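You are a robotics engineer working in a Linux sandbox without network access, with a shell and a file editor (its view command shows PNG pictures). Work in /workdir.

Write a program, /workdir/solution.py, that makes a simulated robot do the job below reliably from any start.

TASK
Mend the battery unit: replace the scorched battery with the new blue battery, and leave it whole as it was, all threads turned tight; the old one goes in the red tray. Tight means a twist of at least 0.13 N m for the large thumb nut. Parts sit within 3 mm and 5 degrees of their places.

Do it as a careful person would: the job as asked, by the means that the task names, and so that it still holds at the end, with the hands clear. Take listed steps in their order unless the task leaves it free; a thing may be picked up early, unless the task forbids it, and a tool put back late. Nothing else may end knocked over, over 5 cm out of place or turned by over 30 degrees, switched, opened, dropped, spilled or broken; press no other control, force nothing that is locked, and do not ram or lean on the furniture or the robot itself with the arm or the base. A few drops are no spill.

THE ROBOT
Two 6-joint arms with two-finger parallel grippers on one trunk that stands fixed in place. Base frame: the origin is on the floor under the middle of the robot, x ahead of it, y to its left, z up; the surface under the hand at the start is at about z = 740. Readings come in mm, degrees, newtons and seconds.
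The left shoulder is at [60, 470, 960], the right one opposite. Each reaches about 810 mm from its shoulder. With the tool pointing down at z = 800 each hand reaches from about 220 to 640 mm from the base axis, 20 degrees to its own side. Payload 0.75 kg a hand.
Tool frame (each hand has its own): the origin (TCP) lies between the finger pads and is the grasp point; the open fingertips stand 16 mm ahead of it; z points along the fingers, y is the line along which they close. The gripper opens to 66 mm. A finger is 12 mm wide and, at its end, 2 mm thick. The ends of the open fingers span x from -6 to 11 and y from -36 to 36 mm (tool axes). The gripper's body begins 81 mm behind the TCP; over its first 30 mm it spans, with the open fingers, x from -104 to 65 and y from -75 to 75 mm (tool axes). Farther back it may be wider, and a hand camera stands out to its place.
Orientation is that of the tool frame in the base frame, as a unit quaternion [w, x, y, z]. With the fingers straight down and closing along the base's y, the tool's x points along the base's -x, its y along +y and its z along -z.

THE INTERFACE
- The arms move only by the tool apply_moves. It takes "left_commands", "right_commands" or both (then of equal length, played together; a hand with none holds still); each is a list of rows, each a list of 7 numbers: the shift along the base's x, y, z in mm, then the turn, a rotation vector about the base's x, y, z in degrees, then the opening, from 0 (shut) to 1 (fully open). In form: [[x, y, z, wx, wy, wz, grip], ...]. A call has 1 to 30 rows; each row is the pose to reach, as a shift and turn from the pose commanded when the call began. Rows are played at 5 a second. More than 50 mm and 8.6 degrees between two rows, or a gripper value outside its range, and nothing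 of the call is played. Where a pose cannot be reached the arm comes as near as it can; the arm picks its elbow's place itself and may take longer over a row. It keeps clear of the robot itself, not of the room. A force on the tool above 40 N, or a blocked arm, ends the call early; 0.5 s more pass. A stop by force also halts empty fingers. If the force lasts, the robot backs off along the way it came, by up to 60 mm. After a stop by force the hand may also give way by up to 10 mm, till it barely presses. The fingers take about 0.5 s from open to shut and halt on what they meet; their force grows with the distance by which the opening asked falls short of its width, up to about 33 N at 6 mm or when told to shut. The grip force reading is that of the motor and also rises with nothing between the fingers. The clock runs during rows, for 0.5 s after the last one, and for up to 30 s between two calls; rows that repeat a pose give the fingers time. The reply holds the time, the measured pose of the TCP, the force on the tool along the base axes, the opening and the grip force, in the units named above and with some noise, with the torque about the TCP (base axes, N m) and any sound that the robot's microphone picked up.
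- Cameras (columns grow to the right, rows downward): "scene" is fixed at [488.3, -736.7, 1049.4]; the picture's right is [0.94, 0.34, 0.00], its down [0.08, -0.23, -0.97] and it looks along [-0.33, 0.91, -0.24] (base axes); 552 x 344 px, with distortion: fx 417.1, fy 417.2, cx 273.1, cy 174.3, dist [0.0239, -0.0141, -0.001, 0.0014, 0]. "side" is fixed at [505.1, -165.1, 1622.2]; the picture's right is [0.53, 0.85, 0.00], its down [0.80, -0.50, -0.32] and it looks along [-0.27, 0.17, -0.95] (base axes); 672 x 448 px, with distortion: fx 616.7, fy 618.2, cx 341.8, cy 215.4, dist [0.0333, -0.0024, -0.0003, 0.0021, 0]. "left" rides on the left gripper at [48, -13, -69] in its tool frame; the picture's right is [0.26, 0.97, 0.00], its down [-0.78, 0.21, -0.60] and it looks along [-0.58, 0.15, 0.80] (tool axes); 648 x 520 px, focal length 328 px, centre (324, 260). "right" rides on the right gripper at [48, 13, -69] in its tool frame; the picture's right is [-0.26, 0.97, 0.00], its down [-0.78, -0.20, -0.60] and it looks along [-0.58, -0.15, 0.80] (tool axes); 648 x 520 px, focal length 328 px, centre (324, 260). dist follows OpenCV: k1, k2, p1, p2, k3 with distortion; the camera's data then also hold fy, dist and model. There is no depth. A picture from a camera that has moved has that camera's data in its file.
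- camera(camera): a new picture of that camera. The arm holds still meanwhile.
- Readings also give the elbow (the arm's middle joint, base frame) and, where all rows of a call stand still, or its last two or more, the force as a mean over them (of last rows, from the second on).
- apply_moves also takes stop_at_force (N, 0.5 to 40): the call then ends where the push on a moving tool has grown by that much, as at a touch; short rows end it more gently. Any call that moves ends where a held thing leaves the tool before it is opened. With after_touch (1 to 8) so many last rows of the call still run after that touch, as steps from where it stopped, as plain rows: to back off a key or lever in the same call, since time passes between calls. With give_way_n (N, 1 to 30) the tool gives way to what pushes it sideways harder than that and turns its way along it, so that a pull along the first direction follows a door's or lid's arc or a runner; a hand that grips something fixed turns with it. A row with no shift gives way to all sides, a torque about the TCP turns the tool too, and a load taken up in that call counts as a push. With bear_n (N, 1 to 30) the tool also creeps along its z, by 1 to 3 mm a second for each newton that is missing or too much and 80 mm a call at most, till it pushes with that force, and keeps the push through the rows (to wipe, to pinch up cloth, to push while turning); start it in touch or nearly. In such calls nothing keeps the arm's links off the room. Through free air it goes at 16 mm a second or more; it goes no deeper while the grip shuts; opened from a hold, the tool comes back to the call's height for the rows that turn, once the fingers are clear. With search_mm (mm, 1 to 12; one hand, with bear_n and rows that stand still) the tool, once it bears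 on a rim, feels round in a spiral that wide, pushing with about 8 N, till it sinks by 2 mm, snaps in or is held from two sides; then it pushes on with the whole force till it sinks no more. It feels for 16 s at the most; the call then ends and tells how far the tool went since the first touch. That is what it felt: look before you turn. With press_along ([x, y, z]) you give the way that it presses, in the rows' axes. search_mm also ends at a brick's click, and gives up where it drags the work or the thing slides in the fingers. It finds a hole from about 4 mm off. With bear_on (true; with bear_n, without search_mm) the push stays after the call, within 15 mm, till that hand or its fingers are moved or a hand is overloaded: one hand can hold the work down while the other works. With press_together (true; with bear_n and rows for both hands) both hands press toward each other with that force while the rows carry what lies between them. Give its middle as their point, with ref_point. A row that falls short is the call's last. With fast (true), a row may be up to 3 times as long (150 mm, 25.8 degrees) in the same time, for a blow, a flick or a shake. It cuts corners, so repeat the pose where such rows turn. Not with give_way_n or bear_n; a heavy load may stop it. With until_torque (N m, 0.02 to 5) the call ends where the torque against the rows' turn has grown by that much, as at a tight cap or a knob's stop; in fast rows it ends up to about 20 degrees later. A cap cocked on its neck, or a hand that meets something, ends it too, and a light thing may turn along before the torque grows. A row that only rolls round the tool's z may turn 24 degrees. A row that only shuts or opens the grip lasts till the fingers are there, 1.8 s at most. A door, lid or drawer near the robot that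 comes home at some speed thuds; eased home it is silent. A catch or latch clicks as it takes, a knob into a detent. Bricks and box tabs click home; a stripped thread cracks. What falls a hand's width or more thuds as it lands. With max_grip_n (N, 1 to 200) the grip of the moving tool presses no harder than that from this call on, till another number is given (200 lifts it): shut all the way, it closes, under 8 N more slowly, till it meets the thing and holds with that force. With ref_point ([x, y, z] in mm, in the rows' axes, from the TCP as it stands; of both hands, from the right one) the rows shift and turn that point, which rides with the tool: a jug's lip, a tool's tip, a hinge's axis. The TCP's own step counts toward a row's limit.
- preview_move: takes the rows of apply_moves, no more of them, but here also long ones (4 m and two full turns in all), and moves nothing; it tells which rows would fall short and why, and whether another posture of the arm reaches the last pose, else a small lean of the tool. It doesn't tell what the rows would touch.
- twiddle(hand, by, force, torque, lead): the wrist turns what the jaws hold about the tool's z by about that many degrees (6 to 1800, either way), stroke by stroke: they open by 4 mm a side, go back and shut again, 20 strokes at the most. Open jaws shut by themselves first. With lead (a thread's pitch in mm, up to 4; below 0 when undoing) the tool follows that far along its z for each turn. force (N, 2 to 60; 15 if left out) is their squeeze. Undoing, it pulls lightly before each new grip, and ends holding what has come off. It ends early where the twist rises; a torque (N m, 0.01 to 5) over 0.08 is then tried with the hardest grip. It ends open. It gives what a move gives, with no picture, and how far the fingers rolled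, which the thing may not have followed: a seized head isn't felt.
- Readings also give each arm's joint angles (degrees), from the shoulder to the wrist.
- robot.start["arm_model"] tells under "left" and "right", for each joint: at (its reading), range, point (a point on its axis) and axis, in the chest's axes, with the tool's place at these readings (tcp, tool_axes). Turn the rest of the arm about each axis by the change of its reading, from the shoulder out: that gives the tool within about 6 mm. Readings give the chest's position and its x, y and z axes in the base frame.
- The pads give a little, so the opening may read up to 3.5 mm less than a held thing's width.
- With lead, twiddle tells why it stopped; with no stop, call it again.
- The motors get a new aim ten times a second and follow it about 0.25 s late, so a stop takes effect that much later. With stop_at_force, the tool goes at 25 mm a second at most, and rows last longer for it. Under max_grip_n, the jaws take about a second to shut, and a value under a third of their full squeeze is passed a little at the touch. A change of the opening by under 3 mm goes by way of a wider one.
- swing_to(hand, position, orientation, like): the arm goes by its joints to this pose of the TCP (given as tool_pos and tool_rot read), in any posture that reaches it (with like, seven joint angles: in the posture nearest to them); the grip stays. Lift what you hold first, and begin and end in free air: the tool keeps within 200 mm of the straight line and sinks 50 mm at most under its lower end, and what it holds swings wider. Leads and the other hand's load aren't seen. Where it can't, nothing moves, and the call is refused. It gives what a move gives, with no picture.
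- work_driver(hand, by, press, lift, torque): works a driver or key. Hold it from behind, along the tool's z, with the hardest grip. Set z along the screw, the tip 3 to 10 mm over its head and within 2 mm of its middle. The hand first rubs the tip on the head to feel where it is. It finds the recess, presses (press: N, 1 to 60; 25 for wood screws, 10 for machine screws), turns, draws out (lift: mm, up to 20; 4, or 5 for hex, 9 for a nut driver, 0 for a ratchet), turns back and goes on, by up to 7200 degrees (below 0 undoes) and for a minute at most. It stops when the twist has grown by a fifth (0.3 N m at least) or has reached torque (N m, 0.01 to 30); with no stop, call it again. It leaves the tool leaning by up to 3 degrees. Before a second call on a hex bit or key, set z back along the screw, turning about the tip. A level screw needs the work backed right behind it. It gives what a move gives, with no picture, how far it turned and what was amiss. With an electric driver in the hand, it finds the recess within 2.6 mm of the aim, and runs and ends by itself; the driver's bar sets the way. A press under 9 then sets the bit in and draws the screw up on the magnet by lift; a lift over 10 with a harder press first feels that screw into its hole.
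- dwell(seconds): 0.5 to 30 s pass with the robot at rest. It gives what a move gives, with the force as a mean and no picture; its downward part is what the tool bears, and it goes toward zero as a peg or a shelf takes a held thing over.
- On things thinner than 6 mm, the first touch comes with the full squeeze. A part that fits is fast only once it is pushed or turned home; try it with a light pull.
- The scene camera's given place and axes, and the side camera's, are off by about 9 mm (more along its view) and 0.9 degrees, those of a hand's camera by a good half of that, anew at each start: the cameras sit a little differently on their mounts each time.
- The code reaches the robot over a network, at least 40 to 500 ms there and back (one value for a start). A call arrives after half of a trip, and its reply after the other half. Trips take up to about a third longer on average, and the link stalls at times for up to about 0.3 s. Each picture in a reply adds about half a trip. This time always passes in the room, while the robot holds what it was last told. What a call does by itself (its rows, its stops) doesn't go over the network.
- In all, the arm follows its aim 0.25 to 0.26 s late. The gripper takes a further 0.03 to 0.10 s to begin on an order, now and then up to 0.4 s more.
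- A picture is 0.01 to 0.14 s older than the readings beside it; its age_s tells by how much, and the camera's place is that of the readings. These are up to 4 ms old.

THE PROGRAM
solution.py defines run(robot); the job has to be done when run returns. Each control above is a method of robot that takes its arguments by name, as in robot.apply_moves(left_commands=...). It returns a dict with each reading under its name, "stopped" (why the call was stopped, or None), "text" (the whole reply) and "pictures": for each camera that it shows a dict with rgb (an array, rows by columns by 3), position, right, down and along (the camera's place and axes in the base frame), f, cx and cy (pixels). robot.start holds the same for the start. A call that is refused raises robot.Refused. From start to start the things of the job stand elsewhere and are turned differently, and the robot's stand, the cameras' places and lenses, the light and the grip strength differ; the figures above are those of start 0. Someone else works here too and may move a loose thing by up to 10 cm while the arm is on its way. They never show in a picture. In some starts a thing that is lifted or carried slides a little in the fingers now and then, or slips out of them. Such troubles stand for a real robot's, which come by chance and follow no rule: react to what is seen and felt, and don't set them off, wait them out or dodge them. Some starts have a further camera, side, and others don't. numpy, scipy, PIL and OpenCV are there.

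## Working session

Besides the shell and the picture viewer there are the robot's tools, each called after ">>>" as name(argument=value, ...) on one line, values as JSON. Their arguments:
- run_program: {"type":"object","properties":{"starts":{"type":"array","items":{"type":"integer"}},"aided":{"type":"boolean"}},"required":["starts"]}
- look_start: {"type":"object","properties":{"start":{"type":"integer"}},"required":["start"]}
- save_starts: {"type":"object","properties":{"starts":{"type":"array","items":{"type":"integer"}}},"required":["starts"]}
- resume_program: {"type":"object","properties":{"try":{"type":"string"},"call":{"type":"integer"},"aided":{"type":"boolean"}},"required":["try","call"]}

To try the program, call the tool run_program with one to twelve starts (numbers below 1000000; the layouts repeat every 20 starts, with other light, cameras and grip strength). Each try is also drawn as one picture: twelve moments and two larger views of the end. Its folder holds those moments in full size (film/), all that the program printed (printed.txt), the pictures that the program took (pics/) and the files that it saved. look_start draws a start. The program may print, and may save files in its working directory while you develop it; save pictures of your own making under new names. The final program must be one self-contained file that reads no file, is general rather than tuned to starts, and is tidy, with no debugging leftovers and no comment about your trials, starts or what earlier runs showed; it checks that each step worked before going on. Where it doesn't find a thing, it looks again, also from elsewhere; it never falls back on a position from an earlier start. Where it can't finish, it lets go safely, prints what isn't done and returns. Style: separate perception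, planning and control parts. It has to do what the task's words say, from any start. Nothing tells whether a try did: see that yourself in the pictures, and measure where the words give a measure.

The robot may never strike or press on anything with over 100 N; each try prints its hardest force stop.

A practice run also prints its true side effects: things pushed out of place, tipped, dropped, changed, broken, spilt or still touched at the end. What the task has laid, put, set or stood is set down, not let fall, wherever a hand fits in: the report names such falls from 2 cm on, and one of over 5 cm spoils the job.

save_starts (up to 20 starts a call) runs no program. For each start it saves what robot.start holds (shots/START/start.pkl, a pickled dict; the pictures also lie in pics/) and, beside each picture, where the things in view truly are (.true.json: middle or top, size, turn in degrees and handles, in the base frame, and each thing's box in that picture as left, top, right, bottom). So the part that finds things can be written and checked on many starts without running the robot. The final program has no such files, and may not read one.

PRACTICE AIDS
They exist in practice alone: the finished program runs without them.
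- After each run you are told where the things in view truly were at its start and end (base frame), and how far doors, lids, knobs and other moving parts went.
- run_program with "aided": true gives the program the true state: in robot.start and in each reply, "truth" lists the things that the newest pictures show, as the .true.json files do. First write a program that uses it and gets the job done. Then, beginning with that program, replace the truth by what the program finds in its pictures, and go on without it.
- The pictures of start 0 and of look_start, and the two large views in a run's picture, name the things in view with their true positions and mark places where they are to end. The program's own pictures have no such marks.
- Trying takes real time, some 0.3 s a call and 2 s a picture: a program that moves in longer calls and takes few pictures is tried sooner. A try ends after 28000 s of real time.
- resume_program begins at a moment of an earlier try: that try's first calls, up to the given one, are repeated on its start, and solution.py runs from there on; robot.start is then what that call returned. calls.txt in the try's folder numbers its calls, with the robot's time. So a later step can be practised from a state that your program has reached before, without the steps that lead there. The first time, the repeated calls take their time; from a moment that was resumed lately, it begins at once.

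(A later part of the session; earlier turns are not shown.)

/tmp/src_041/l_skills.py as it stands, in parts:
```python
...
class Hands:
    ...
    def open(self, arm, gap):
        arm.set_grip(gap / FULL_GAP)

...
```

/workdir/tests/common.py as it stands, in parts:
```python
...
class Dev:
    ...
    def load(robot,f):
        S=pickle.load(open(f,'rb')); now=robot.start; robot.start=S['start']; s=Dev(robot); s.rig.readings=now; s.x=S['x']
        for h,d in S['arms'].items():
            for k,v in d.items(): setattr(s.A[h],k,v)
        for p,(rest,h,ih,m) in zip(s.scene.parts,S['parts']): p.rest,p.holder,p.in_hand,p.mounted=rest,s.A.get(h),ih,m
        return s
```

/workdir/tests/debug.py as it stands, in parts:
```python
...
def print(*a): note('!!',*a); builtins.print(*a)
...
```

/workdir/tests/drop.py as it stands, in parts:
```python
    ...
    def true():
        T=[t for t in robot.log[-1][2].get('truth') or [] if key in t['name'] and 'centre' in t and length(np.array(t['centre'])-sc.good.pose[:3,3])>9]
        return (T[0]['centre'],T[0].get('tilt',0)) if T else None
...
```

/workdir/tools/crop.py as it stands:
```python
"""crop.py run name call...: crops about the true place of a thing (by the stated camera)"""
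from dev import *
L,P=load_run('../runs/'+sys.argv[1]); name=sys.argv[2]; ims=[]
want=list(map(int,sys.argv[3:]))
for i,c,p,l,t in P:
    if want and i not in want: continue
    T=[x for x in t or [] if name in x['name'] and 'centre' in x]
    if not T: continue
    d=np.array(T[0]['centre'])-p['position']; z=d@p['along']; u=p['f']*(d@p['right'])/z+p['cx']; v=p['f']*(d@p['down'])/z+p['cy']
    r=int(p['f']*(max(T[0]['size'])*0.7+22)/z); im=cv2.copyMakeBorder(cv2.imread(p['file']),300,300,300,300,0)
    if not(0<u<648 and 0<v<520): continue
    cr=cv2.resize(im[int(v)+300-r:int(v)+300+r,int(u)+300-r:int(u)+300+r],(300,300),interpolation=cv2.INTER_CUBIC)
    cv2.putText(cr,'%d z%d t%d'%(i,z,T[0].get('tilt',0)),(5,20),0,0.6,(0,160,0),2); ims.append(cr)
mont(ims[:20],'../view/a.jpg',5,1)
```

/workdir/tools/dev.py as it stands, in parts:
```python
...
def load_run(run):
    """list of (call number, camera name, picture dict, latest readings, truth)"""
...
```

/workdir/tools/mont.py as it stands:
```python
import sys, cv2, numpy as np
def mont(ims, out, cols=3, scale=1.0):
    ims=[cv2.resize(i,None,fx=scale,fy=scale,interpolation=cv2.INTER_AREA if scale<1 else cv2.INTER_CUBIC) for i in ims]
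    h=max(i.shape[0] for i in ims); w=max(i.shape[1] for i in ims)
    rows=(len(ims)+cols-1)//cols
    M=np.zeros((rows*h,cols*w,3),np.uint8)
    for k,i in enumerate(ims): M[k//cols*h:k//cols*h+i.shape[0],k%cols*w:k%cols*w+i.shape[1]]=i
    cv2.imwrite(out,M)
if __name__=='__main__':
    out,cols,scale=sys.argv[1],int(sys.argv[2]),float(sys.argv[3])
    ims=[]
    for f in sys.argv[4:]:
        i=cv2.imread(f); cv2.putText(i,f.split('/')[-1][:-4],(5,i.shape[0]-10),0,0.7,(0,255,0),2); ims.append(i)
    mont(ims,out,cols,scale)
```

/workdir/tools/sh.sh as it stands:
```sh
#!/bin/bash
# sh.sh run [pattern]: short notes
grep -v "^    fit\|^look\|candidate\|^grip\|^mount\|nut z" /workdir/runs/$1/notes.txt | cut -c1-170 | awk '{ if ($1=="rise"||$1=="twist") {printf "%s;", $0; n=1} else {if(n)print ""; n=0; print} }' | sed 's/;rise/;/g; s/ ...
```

```bash
cd /workdir/tools; ./sh.sh 041_start8 | sed -n '/clamp bar 0/,$p' | cut -c1-190 | sed 's/np.float64//g' | awk 'NR<12 || NR>38'; python3 - <<'E'
import json,glob
for f in glob.glob('../shots/8/**/*.true.json',recursive=True)[:4]:
    for x in json.load(open(f)) if isinstance(json.load(open(f)),list) else json.load(open(f)).get('things',[]):
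        if 'centre' in x and max(x.get('size',[0]))>0 and x['size'][2]>30: print(x['name'],x['centre'],x['size'])
E
```

```text
== take off the clamp bar 0 call 88 t 187.30
at clamp bar [-0.77 -0.57 -0.94 -0.06  0.24 -0.14]
in hand [ 1.31 -0.01 11.86] [-0.81 -0.69] 27.40
park clamp bar [  70. -160.    5.] -0.36 197.80
down clamp bar 16.57
!! Trying to take off the clamp bar: something is in the way of the clamp bar.
== take off the clamp bar 1 call 103 t 221.30
in hand [ 1.16 -0.11 12.57] [-0.28 -0.44] 27.40
park clamp bar [  70. -160.    5.] -0.59 194.02
down clamp bar 1.83
== lay the scorched battery in the tray 0 call 114 t 241.40
stopped stopped in row 29 (right hand): the held thing left the tool; the commanded pose is now the measured one 0.00
!! Trying to put in the new battery: the new battery has slipped out of the fingers.
== put in the new battery 3 call 211 t 475.10
inspect right new battery [287.92 -47.61 773.1 ] call 220
   identify new battery [(0, 135.34, [294.0, -46.0, 762.0]), (180, 54.57, [294.0, -46.0, 763.0]), (90, 30.6, [296.0, -39.0, 756.0])]
fetch new battery 0 right True 1143 roll 123.00 tilt 16.00
   identify new battery [(0, 136.0, [294.0, -46.0, 762.0])]
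   identify new battery [(0, 108.31, [295.0, -46.0, 762.0])]
at new battery [-0.57  0.75 -1.19  0.16 -0.13  0.07]
stopped stopped in row 8 (right hand): the held thing left the tool; the commanded pose is now the measured one 0.00
!! Trying to put in the new battery: the new battery has slipped out of the fingers.
== put in the new battery 4 call 232 t 549.40
inspect right new battery [284.34 -44.91 773.1 ] call 242
   identify new battery [(0, 135.9, [291.0, -46.0, 761.0]), (180, 54.72, [291.0, -46.0, 762.0])]
fetch new battery 0 right False 87 roll -59.00 tilt 0.00
   identify new battery []
!! Trying to put in the new battery: the new battery isn't where it was.
== put in the new battery 5 call 244 t 588.70
inspect right new battery [286.05 -44.44 773.1 ] call 252
   identify new battery [(0, 135.35, [291.0, -46.0, 761.0]), (180, 50.6, [291.0, -46.0, 762.0])]
fetch new battery 0 right False 87 roll -59.00 tilt 0.00
   identify new battery []
!! Trying to put in the new battery: the new battery isn't where it was.
== put in the new battery 6 call 254 t 618.70
inspect right new battery [283.71 -43.4  773.1 ] call 262
   identify new battery [(0, 135.58, [291.0, -46.0, 761.0]), (180, 50.68, [291.0, -46.0, 762.0])]
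fetch new battery 0 right False 87 roll -59.00 tilt 0.00
   identify new battery []
!! Trying to put in the new battery: the new battery isn't where it was.
== put in the new battery 7 call 264 t 650.60
inspect right new battery [283.81 -43.1  773.1 ] call 272
   identify new battery [(0, 130.28, [291.0, -46.0, 761.0]), (0, 120.67, [291.0, -46.0, 761.0]), (90, 44.93, [294.0, -53.0, 755.0]), (180, 39.38, [291.0, -46.0, 762.0])]
fetch new battery 0 right False 87 roll -59.00 tilt 0.00
   identify new battery [(0, 132.02, [291.0, -46.0, 761.0]), (90, 27.91, [292.0, -53.0, 755.0])]
   identify new battery [(0, 133.83, [291.0, -46.0, 761.0]), (0, 131.78, [291.0, -46.0, 761.0]), (180, 46.1, [291.0, -46.0, 761.0]), (180, 39.89, [291.0, -46.0, 761.0])]
at new battery [-0.96  0.27 -0.11 -0.51 -0.23  0.29]
in hand [18.3   0.   12.94] [-0.37 -0.6 ] 33.70
!! Trying to put in the new battery: the new battery hangs askew in the fingers.
== put in the new battery 8 call 286 t 718.10
in hand [22.47  0.32  0.96] [22.15  0.13] 33.70
park new battery [-110.   -20.     9.5] 88.79 3172.17
down new battery 13.86
!! Trying to put in the new battery: something is in the way of the new battery.
in hand [22.45  0.2   1.03] [22.01  0.4 ] 33.70
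park new battery [-110.   -20.     9.5] 87.44 3161.13
stopped stopped in row 9 (right hand): the force on the tool passed its limit at 40 N (the readings are from after the stop); the commanded pose is now the me 33.70
down new battery 14.06
!! Could not draw the hands back: something is in the way of the new battery.
!! Not done: put in the new battery; put on the clamp bar; put on the thumb nut; turn the thumb nut tight.
battery unit case [365.0, -40.0, 765.0] [152.0, 100.0, 50.0]
red plug [401.0, -410.0, 746.0] [12.0, 12.0, 38.0]
parts bin [590.0, -100.0, 802.0] [150.0, 235.0, 125.0]
red plug [401.0, -510.0, 746.0] [12.0, 12.0, 38.0]
battery unit case [365.0, -40.0, 765.0] [152.0, 100.0, 50.0]
red plug [401.0, -410.0, 746.0] [12.0, 12.0, 38.0]
parts bin [590.0, -100.0, 802.0] [150.0, 235.0, 125.0]
red plug [401.0, -510.0, 746.0] [12.0, 12.0, 38.0]
battery unit case [365.0, -40.0, 765.0] [152.0, 100.0, 50.0]
red plug [401.0, -410.0, 746.0] [12.0, 12.0, 38.0]
parts bin [590.0, -100.0, 802.0] [150.0, 235.0, 125.0]
red plug [401.0, -510.0, 746.0] [12.0, 12.0, 38.0]
battery unit case [365.0, -40.0, 765.0] [152.0, 100.0, 50.0]
red plug [401.0, -410.0, 746.0] [12.0, 12.0, 38.0]
parts bin [590.0, -100.0, 802.0] [150.0, 235.0, 125.0]
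red plug [401.0, -510.0, 746.0] [12.0, 12.0, 38.0]
```

```bash
cd /workdir/tools; cat > mover.py <<'E'
"""mover.py: jumps of things that no hand was near"""
from dev import *
for run in sorted(glob.glob('../runs/0*'))[int(sys.argv[1]):]:
    if not os.path.exists(run+'/log.pkl'): continue
    L=pickle.load(open(run+'/log.pkl','rb')); last={}; 
    for i,(n,k,r) in enumerate(L):
        if n not in('camera','start'): continue
        T=[x for x in r.get('truth') or [] if 'centre' in x]
        for x in T:
            name=x['name']
            if name=='blue battery':
                if x['centre'][2]>755: continue
            elif sum(y['name']==name for y in T)>1 or 'plug' in name: continue
            c=np.array(x['centre'])
            if name in last and np.linalg.norm(c-last[name][1])>12:
                j,c0=last[name]
                near=min([np.linalg.norm(np.array(q[s+'_tool_pos'])-c0) for _,_,q in L[j:i+1] if 'left_tool_pos' in q for s in('left','right')] or [999])
                if near>45: print(os.path.basename(run),name,j,i,c0,c,'nearest hand',round(near))
            last[name]=(i,c)
E
python3 mover.py 0 | head -30
```

```text
004_start20 small screw 5 19 [599. 179. 756.] [631. 190. 756.] nearest hand 265
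004_start20 small screw 19 32 [631. 190. 756.] [599. 179. 756.] nearest hand 297
004_start20 small screw 32 34 [599. 179. 756.] [631. 190. 756.] nearest hand 282
004_start20 small screw 34 36 [631. 190. 756.] [611. 222. 756.] nearest hand 312
011_start0 scorched battery 39 44 [415. -24. 763.] [408.  49. 763.] nearest hand 51
011_start0 scorched battery 44 59 [408.  49. 763.] [429.  32. 763.] nearest hand 50
016_start0 large thumb nut 75 77 [415.   9. 808.] [319. 107. 814.] nearest hand 138
016_start0 yellow clamp bar 95 97 [415.  10. 806.] [319.   5. 806.] nearest hand 97
017_start0 yellow clamp bar 32 34 [321.   9. 805.] [414.  11. 812.] nearest hand 96
017_start0 large thumb nut 57 59 [313. 110. 810.] [406.  12. 805.] nearest hand 135
021_start0 large thumb nut 92 94 [411.  15. 804.] [311. 113. 788.] nearest hand 140
021_start0 yellow clamp bar 113 115 [410.  16. 803.] [344. 205. 786.] nearest hand 200
021_start0 scorched battery 134 136 [408. -18. 804.] [ 348. -189.  787.] nearest hand 189
021_start0 yellow clamp bar 203 205 [346. 203. 783.] [413.  20. 798.] nearest hand 201
022_start1 large thumb nut 85 87 [418.   7. 804.] [319.  96. 787.] nearest hand 136
022_start1 yellow clamp bar 105 107 [415.   9. 802.] [346. 189. 784.] nearest hand 193
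022_start1 scorched battery 125 127 [413. -24. 805.] [ 366. -162.  790.] nearest hand 146
022_start1 yellow clamp bar 310 312 [351. 190. 782.] [422.   4. 800.] nearest hand 203
022_start1 yellow clamp bar 315 317 [417.   9. 800.] [355. 182. 782.] nearest hand 182
022_start1 small screw 356 378 [599. 179. 756.] [611. 222. 756.] nearest hand 308
022_start19 large thumb nut 87 89 [417.  58. 806.] [307.  88. 784.] nearest hand 114
022_start19 yellow clamp bar 104 106 [413.  61. 802.] [403. 238. 782.] nearest hand 173
022_start19 scorched battery 121 123 [414.  28. 804.] [306.   4. 784.] nearest hand 121
022_start19 scorched battery 139 141 [303.   7. 782.] [ 400. -118.  788.] nearest hand 164
022_start19 scorched battery 144 146 [ 401. -119.  788.] [307.  16. 783.] nearest hand 175
022_start19 scorched battery 162 165 [306.  19. 782.] [ 404. -107.  786.] nearest hand 165
022_start19 yellow clamp bar 244 246 [407. 240. 784.] [411.  63. 802.] nearest hand 187
022_start4 large thumb nut 83 85 [465. -41. 804.] [354. -83. 784.] nearest hand 119
022_start4 yellow clamp bar 99 101 [463. -43. 804.] [ 364. -200.  784.] nearest hand 178
022_start4 scorched battery 116 118 [461. -78. 806.] [ 479. -200.  785.] nearest hand 112Traceback (most recent call last):
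  File "/workdir/tools/mover.py", line 18, in <module>
    if near>45: print(os.path.basename(run),name,j,i,c0,c,'nearest hand',round(near))
                ~~~~~^^^^^^^^^^^^^^^^^^^^^^^^^^^^^^^^^^^^^^^^^^^^^^^^^^^^^^^^^^^^^^^^
BrokenPipeError: [Errno 32] Broken pipe
```

```bash
cd /workdir/tools; sed -i "s/for _,_,q in L\[j:i+1\]/for _,_,q in L[max(j-1,0):i+1]/; s/if near>45:/if near>45 and c0[2]<768 and 'screw' not in name:/" mover.py; python3 mover.py 0 | head -30; python3 crop.py 041_start8 "blue battery" 242 244 >/dev/null 2>&1; python3 - <<'E'
from dev import *
L,P=load_run('../runs/041_start8')
ims=[]
for i,c,p,l,t in P:
    if i in (98,99,100,101,102,242,244,246,278,286):
        im=cv2.imread(p['file']); cv2.putText(im,str(i),(10,30),0,1,(0,160,0),2); ims.append(im)
S=pickle.load(open('../runs/041_start8/snap_88.pkl','rb'))
m=np.dstack([S['bare']*200,S['bare']*200,S['bare']*200+S['clutter']*255]).astype(np.uint8)[::-1,::-1]
ims.append(cv2.resize(m,None,fx=2.4,fy=2.4,interpolation=0))
mont(ims,'../view/a.jpg',3,0.7)
E
```

```text
011_start0 scorched battery 39 44 [415. -24. 763.] [408.  49. 763.] nearest hand 51
011_start0 scorched battery 44 59 [408.  49. 763.] [429.  32. 763.] nearest hand 50
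022_start5 yellow clamp bar 202 204 [265. 293. 745.] [324. 335. 745.] nearest hand 70
028_start12 blue battery 130 135 [323. 245. 749.] [372. 284. 749.] nearest hand 72
028_start13 red tray 124 130 [ 317. -153.  753.] [ 314. -168.  753.] nearest hand 61
038_start9 red tray 84 97 [ 472. -204.  753.] [ 410. -204.  753.] nearest hand 158
038_start9 large thumb nut 199 202 [358. -67. 746.] [345.   0. 746.] nearest hand 61
039_start11 used adapter board 19 30 [745. -85. 748.] [ 778. -120.  748.] nearest hand 302
039_start11 used adapter board 30 32 [ 778. -120.  748.] [745. -85. 748.] nearest hand 368
039_start11 used adapter board 32 43 [745. -85. 748.] [ 778. -120.  748.] nearest hand 317
039_start11 used adapter board 43 74 [ 778. -120.  748.] [745. -85. 748.] nearest hand 361
040_start14 blue battery 140 143 [336.  43. 749.] [406.  90. 749.] nearest hand 66
041_start16 rechargeable cell 169 181 [529. 448. 742.] [488. 475. 742.] nearest hand 291
041_start16 rechargeable cell 181 185 [488. 475. 742.] [529. 448. 742.] nearest hand 291
```

View /workdir/view/a.jpg

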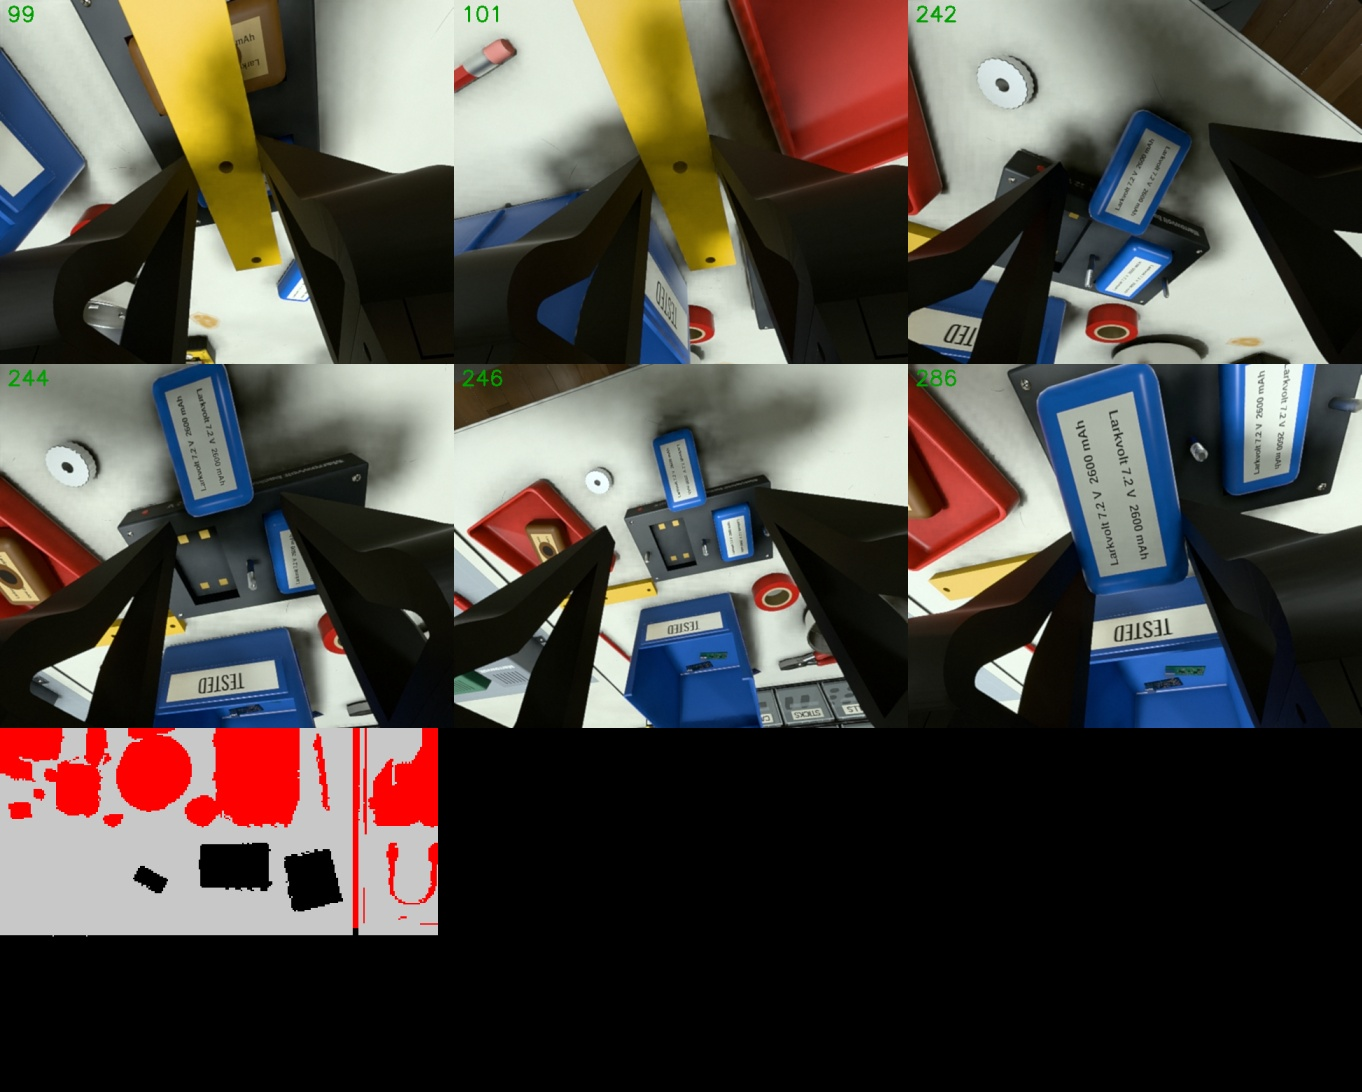

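```bash
cd /workdir/tools; python3 - <<'E'
import glob,re,numpy as np
np.set_printoptions(precision=2,suppress=True,linewidth=200)
G=[];H=[]
for r in sorted(glob.glob('../runs/0[2-4]*/notes.txt')):
    t=open(r).read().split('\n'); g=[np.array(l[5:].strip('[] ').split(),float) for l in t if l.startswith('grip')]
    if not g: continue
    g=np.array(g); G+=list(g)
    h=[l for l in t if l.startswith('in hand') and 19<float(l.split()[-1])<24]
    print(r[8:-10],len(g),'max xy %.1f'%np.hypot(g[:,0],g[:,1]).max(),'z %.1f %.1f'%(g[:,2].min(),g[:,2].max()),[ (re.findall(r'\[(.*?)\]',l)[0].split()[::2],l.split()[-1]) for l in h][:3])
G=np.array(G); print(len(G),np.percentile(np.hypot(G[:,0],G[:,1]),[50,90,99]),np.percentile(G[:,2],[1,10,50,90,99]))
E
cat ed.py; cat ../tests/drop_t.py
```

```text
021_start0 13 max xy 1.2 z -1.4 1.6 [(['0.1', '14.78'], '21.30'), (['-1.6', '12.49'], '22.80')]
022_start1 7 max xy 1.3 z -1.9 1.2 [(['-1.16', '11.48'], '22.60')]
022_start19 11 max xy 1.0 z -1.8 0.6 [(['0.45', '13.64'], '22.30'), (['-0.22', '12.88'], '21.40')]
022_start4 7 max xy 1.5 z -1.1 1.2 [(['0.84', '10.93'], '21.40')]
022_start5 13 max xy 1.3 z -2.0 1.1 [(['-3.14', '14.69'], '21.10'), (['0.57', '12.77'], '22.60')]
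023_start1 19 max xy 1.3 z -1.9 1.3 [(['-2.73', '16.32'], '21.50'), (['0.45', '12.31'], '22.90')]
023_start19 16 max xy 1.2 z -2.0 1.6 [(['-2.09', '13.19'], '21.40'), (['0.22', '12.98'], '22.80')]
023_start4 14 max xy 1.5 z -1.9 1.9 [(['-2.04', '15.35'], '22.80'), (['-2.31', '13.08'], '21.10')]
027_start2 12 max xy 1.0 z -1.9 0.7 [(['0.76', '13.98'], '22.50'), (['-0.39', '12.04'], '22.90')]
027_start3 12 max xy 1.3 z -1.8 0.8 [(['0.32', '13.42'], '22.60'), (['-1.09', '13.27'], '21.40')]
027_start6 7 max xy 1.0 z -1.8 0.3 [(['-0.39', '12.87'], '22.80')]
027_start7 12 max xy 1.5 z -1.1 1.5 [(['-2.3', '13.94'], '21.30'), (['-1.67', '11.75'], '21.30')]
028_start10 13 max xy 1.3 z -1.9 1.7 [(['-1.7', '12.47'], '21.10'), (['-0.7', '13.62'], '22.90')]
028_start11 14 max xy 1.3 z -3.1 1.4 [(['-2.39', '13.52'], '21.30'), (['-0.95', '12.94'], '21.30')]
028_start12 13 max xy 1.1 z -1.8 1.9 [(['1.12', '14.39'], '21.30'), (['0.06', '11.92'], '22.70')]
028_start13 7 max xy 1.1 z -1.0 1.0 [(['-2.18', '12.5'], '21.10')]
028_start8 7 max xy 1.1 z -1.7 1.6 [(['-0.31', '13.63'], '22.80')]
028_start9 13 max xy 1.1 z -1.8 1.8 [(['-2.', '14.34'], '21.20'), (['-4.59', '12.72'], '21.20')]
040_start14 14 max xy 1.3 z -1.1 1.8 [(['-0.65', '14.39'], '21.30'), (['0.92', '13.77'], '22.70')]
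040_start15 13 max xy 1.1 z -1.5 1.8 [(['-2.43', '13.03'], '21.30'), (['-0.07', '13.08'], '22.40')]
041_start13 15 max xy 1.4 z -2.0 1.6 [(['-0.45', '13.99'], '21.40'), (['-0.71', '13.38'], '22.80')]
041_start16 14 max xy 1.3 z -1.2 1.8 [(['-1.99', '13.1'], '21.30'), (['0.14', '11.73'], '22.80')]
041_start17 13 max xy 1.3 z -1.6 1.4 [(['-2.81', '14.71'], '21.10'), (['-1.31', '13.31'], '22.90')]
041_start18 13 max xy 0.9 z -1.5 1.9 [(['0.08', '13.82'], '22.50'), (['-1.92', '12.86'], '21.20')]
041_start6 13 max xy 1.0 z -2.0 1.4 [(['-2.28', '13.81'], '21.30'), (['-2.33', '13.11'], '21.30')]
041_start8 7 max xy 1.1 z 0.2 1.7 [(['-3.31', '13.97'], '21.20')]
043_start21 14 max xy 1.0 z -2.7 1.2 [(['0.45', '11.58'], '22.80'), (['-0.43', '12.42'], '21.40')]
326 [0.71 1.09 1.41] [-1.98 -1.5  -0.08  1.31  1.85]
def sub(f,a,b):
    f='/workdir/src/'+f if '/' not in f else f
    s=open(f).read(); assert s.count(a)==1,(f,a,s.count(a)); open(f,'w').write(s.replace(a,b))
def between(f,a,b,new):
    f='/workdir/src/'+f if '/' not in f else f
    s=open(f).read(); assert s.count(a)==1,(f,a,s.count(a)); i=s.index(a); j=s.index(b,i) if b else len(s); open(f,'w').write(s[:i]+new+s[j:])
def run(robot):
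    job=restore(robot,'/workdir/runs/@RUN/snap_@CALL.pkl'); h=job.hands; sc=job.scene; part=getattr(sc,'@PART'); rng=np.random.default_rng(@SEED)
    key={'nut':'nut','old':'scorch','new':'blue batt','bar':'clamp'}['@PART']
    def true():
        T=[t for t in robot.log[-1][2].get('truth') or [] if key in t['name'] and 'centre' in t and length(np.array(t['centre'])-sc.good.pose[:3,3])>9]
        return (T[0]['centre'],T[0].get('tilt',0)) if T else None
    ident=Scene.identify
    def identify(self,sight,p,e):
        r=ident(self,sight,p,e); note('VERDICT',p.name,r,p.lying,p.perched,p.pose[:3,3].round(),round(tilt_of(p.pose)),'truth',true(),'call',len(robot.log)-1); return r
    Scene.identify=identify
    if @SEED<0 or @SEED>99:
        def latest():
            for n,k,r in reversed(robot.log):
                T=[t for t in r.get('truth') or [] if key in t['name'] and 'centre' in t] if n=='camera' else []
                if T: return T[0]
        def aided(self,sight,p,e):
            t=latest(); tilt=t.get('tilt',0); p.lying=0 if tilt<45 else 180 if tilt>135 else 90; a=max(abs(tilt-p.lying),1)
            M=[self._match(sight,p,level_pose(*t['centre'],y),(2,2,1,a,a,12)) for l,y in p.ways if l==p.lying]; M=[m for m in M if m]
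            note('AIDED',t['centre'],tilt,len(M),'call',len(robot.log)-1)
            return self._take(sight,p,max(M,key=lambda m:m.merit).pose if M else level_pose(*t['centre']))
        Scene.identify=aided
        Scene.hints=lambda self,sights,p,fallen:[(sights[-1],level_pose(*latest()['centre']))]
        insp=Hands.inspect
        def inspect(self,p,e):
            arm,tool=self.planner.close_view(p,e[:3,3]); arm.grip=1.0
            for a in (120,240):
                t=pose(e[:3,3])@level_pose(0,0,0,a)@inverse(pose(e[:3,3]))@tool
                if abs(arm.roll_at(t))<165 and t[0,3]>240: self.approach(arm,t); self.scene.track(self.picture(arm),self.scene.case)
            return insp(self,p,e)
        Hands.inspect=inspect
    for mode in @MODES:
        def get(): job.fetch(part,job.planner.seat(part))
        if not job.attempt('get',get): break
        arm=part.holder; c=sc.case.pose[:3,3]; side=np.sign(arm.kinematics.shoulder[1])
        try:
            if mode[0]=='i':
                part.lying=UPSIDE_DOWN; h.turn_over(arm); arm=part.holder; h.park(arm,job.planner.seat(part))
            elif mode[0]=='b':
                m=job.planner.choose(part,job.planner.parking(part,job.planner.seat(part))); p=m.goal[:3,3].copy(); p[0]=max(p[0],h.bench.front+100)
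                if length(p[:2]-sc.tray.pose[:2,3])<130: p[:2]=c[0]-30,c[1]+170
                h.carry_to(arm,pose(p,part.pose[:3,:3])); h.move(arm,raised(arm.tool,25))
                tilt=float(mode[1:]); ax=np.cross((0,0,1),unit((arm.tool[:3,3]-arm.kinematics.shoulder)*(1,1,0))); h.move(arm,raised(arm.tool,max(tilt-50,0))); h.move(arm,moved(arm.tool,np.r_[0,0,0,-tilt*ax]),stride=8)
            else:
                dx,dy=eval(mode[1:]); p=carry(sc.case.pose,(dx,dy,0)); h.carry_to(arm,pose(p,part.pose[:3,:3]))
                h.move(arm,raised(arm.tool,max(BENCH+59+part.half[2]-part.pose[2,3],0)))
            h.open(arm,66); h.rig.call('dwell',seconds=1); part.lose(); note('DROPPED',mode,part.pose[:3,3])
            h.move(arm,hand_pose(arm.tool[:3,3]+(0,0,50),yaw_of(arm.tool)+180))
        except job.troubles as t: print(t)
        if not job.attempt('find',job.find_again): break
    else: job.attempt('get',lambda:job.fetch(part,job.planner.seat(part)))
```

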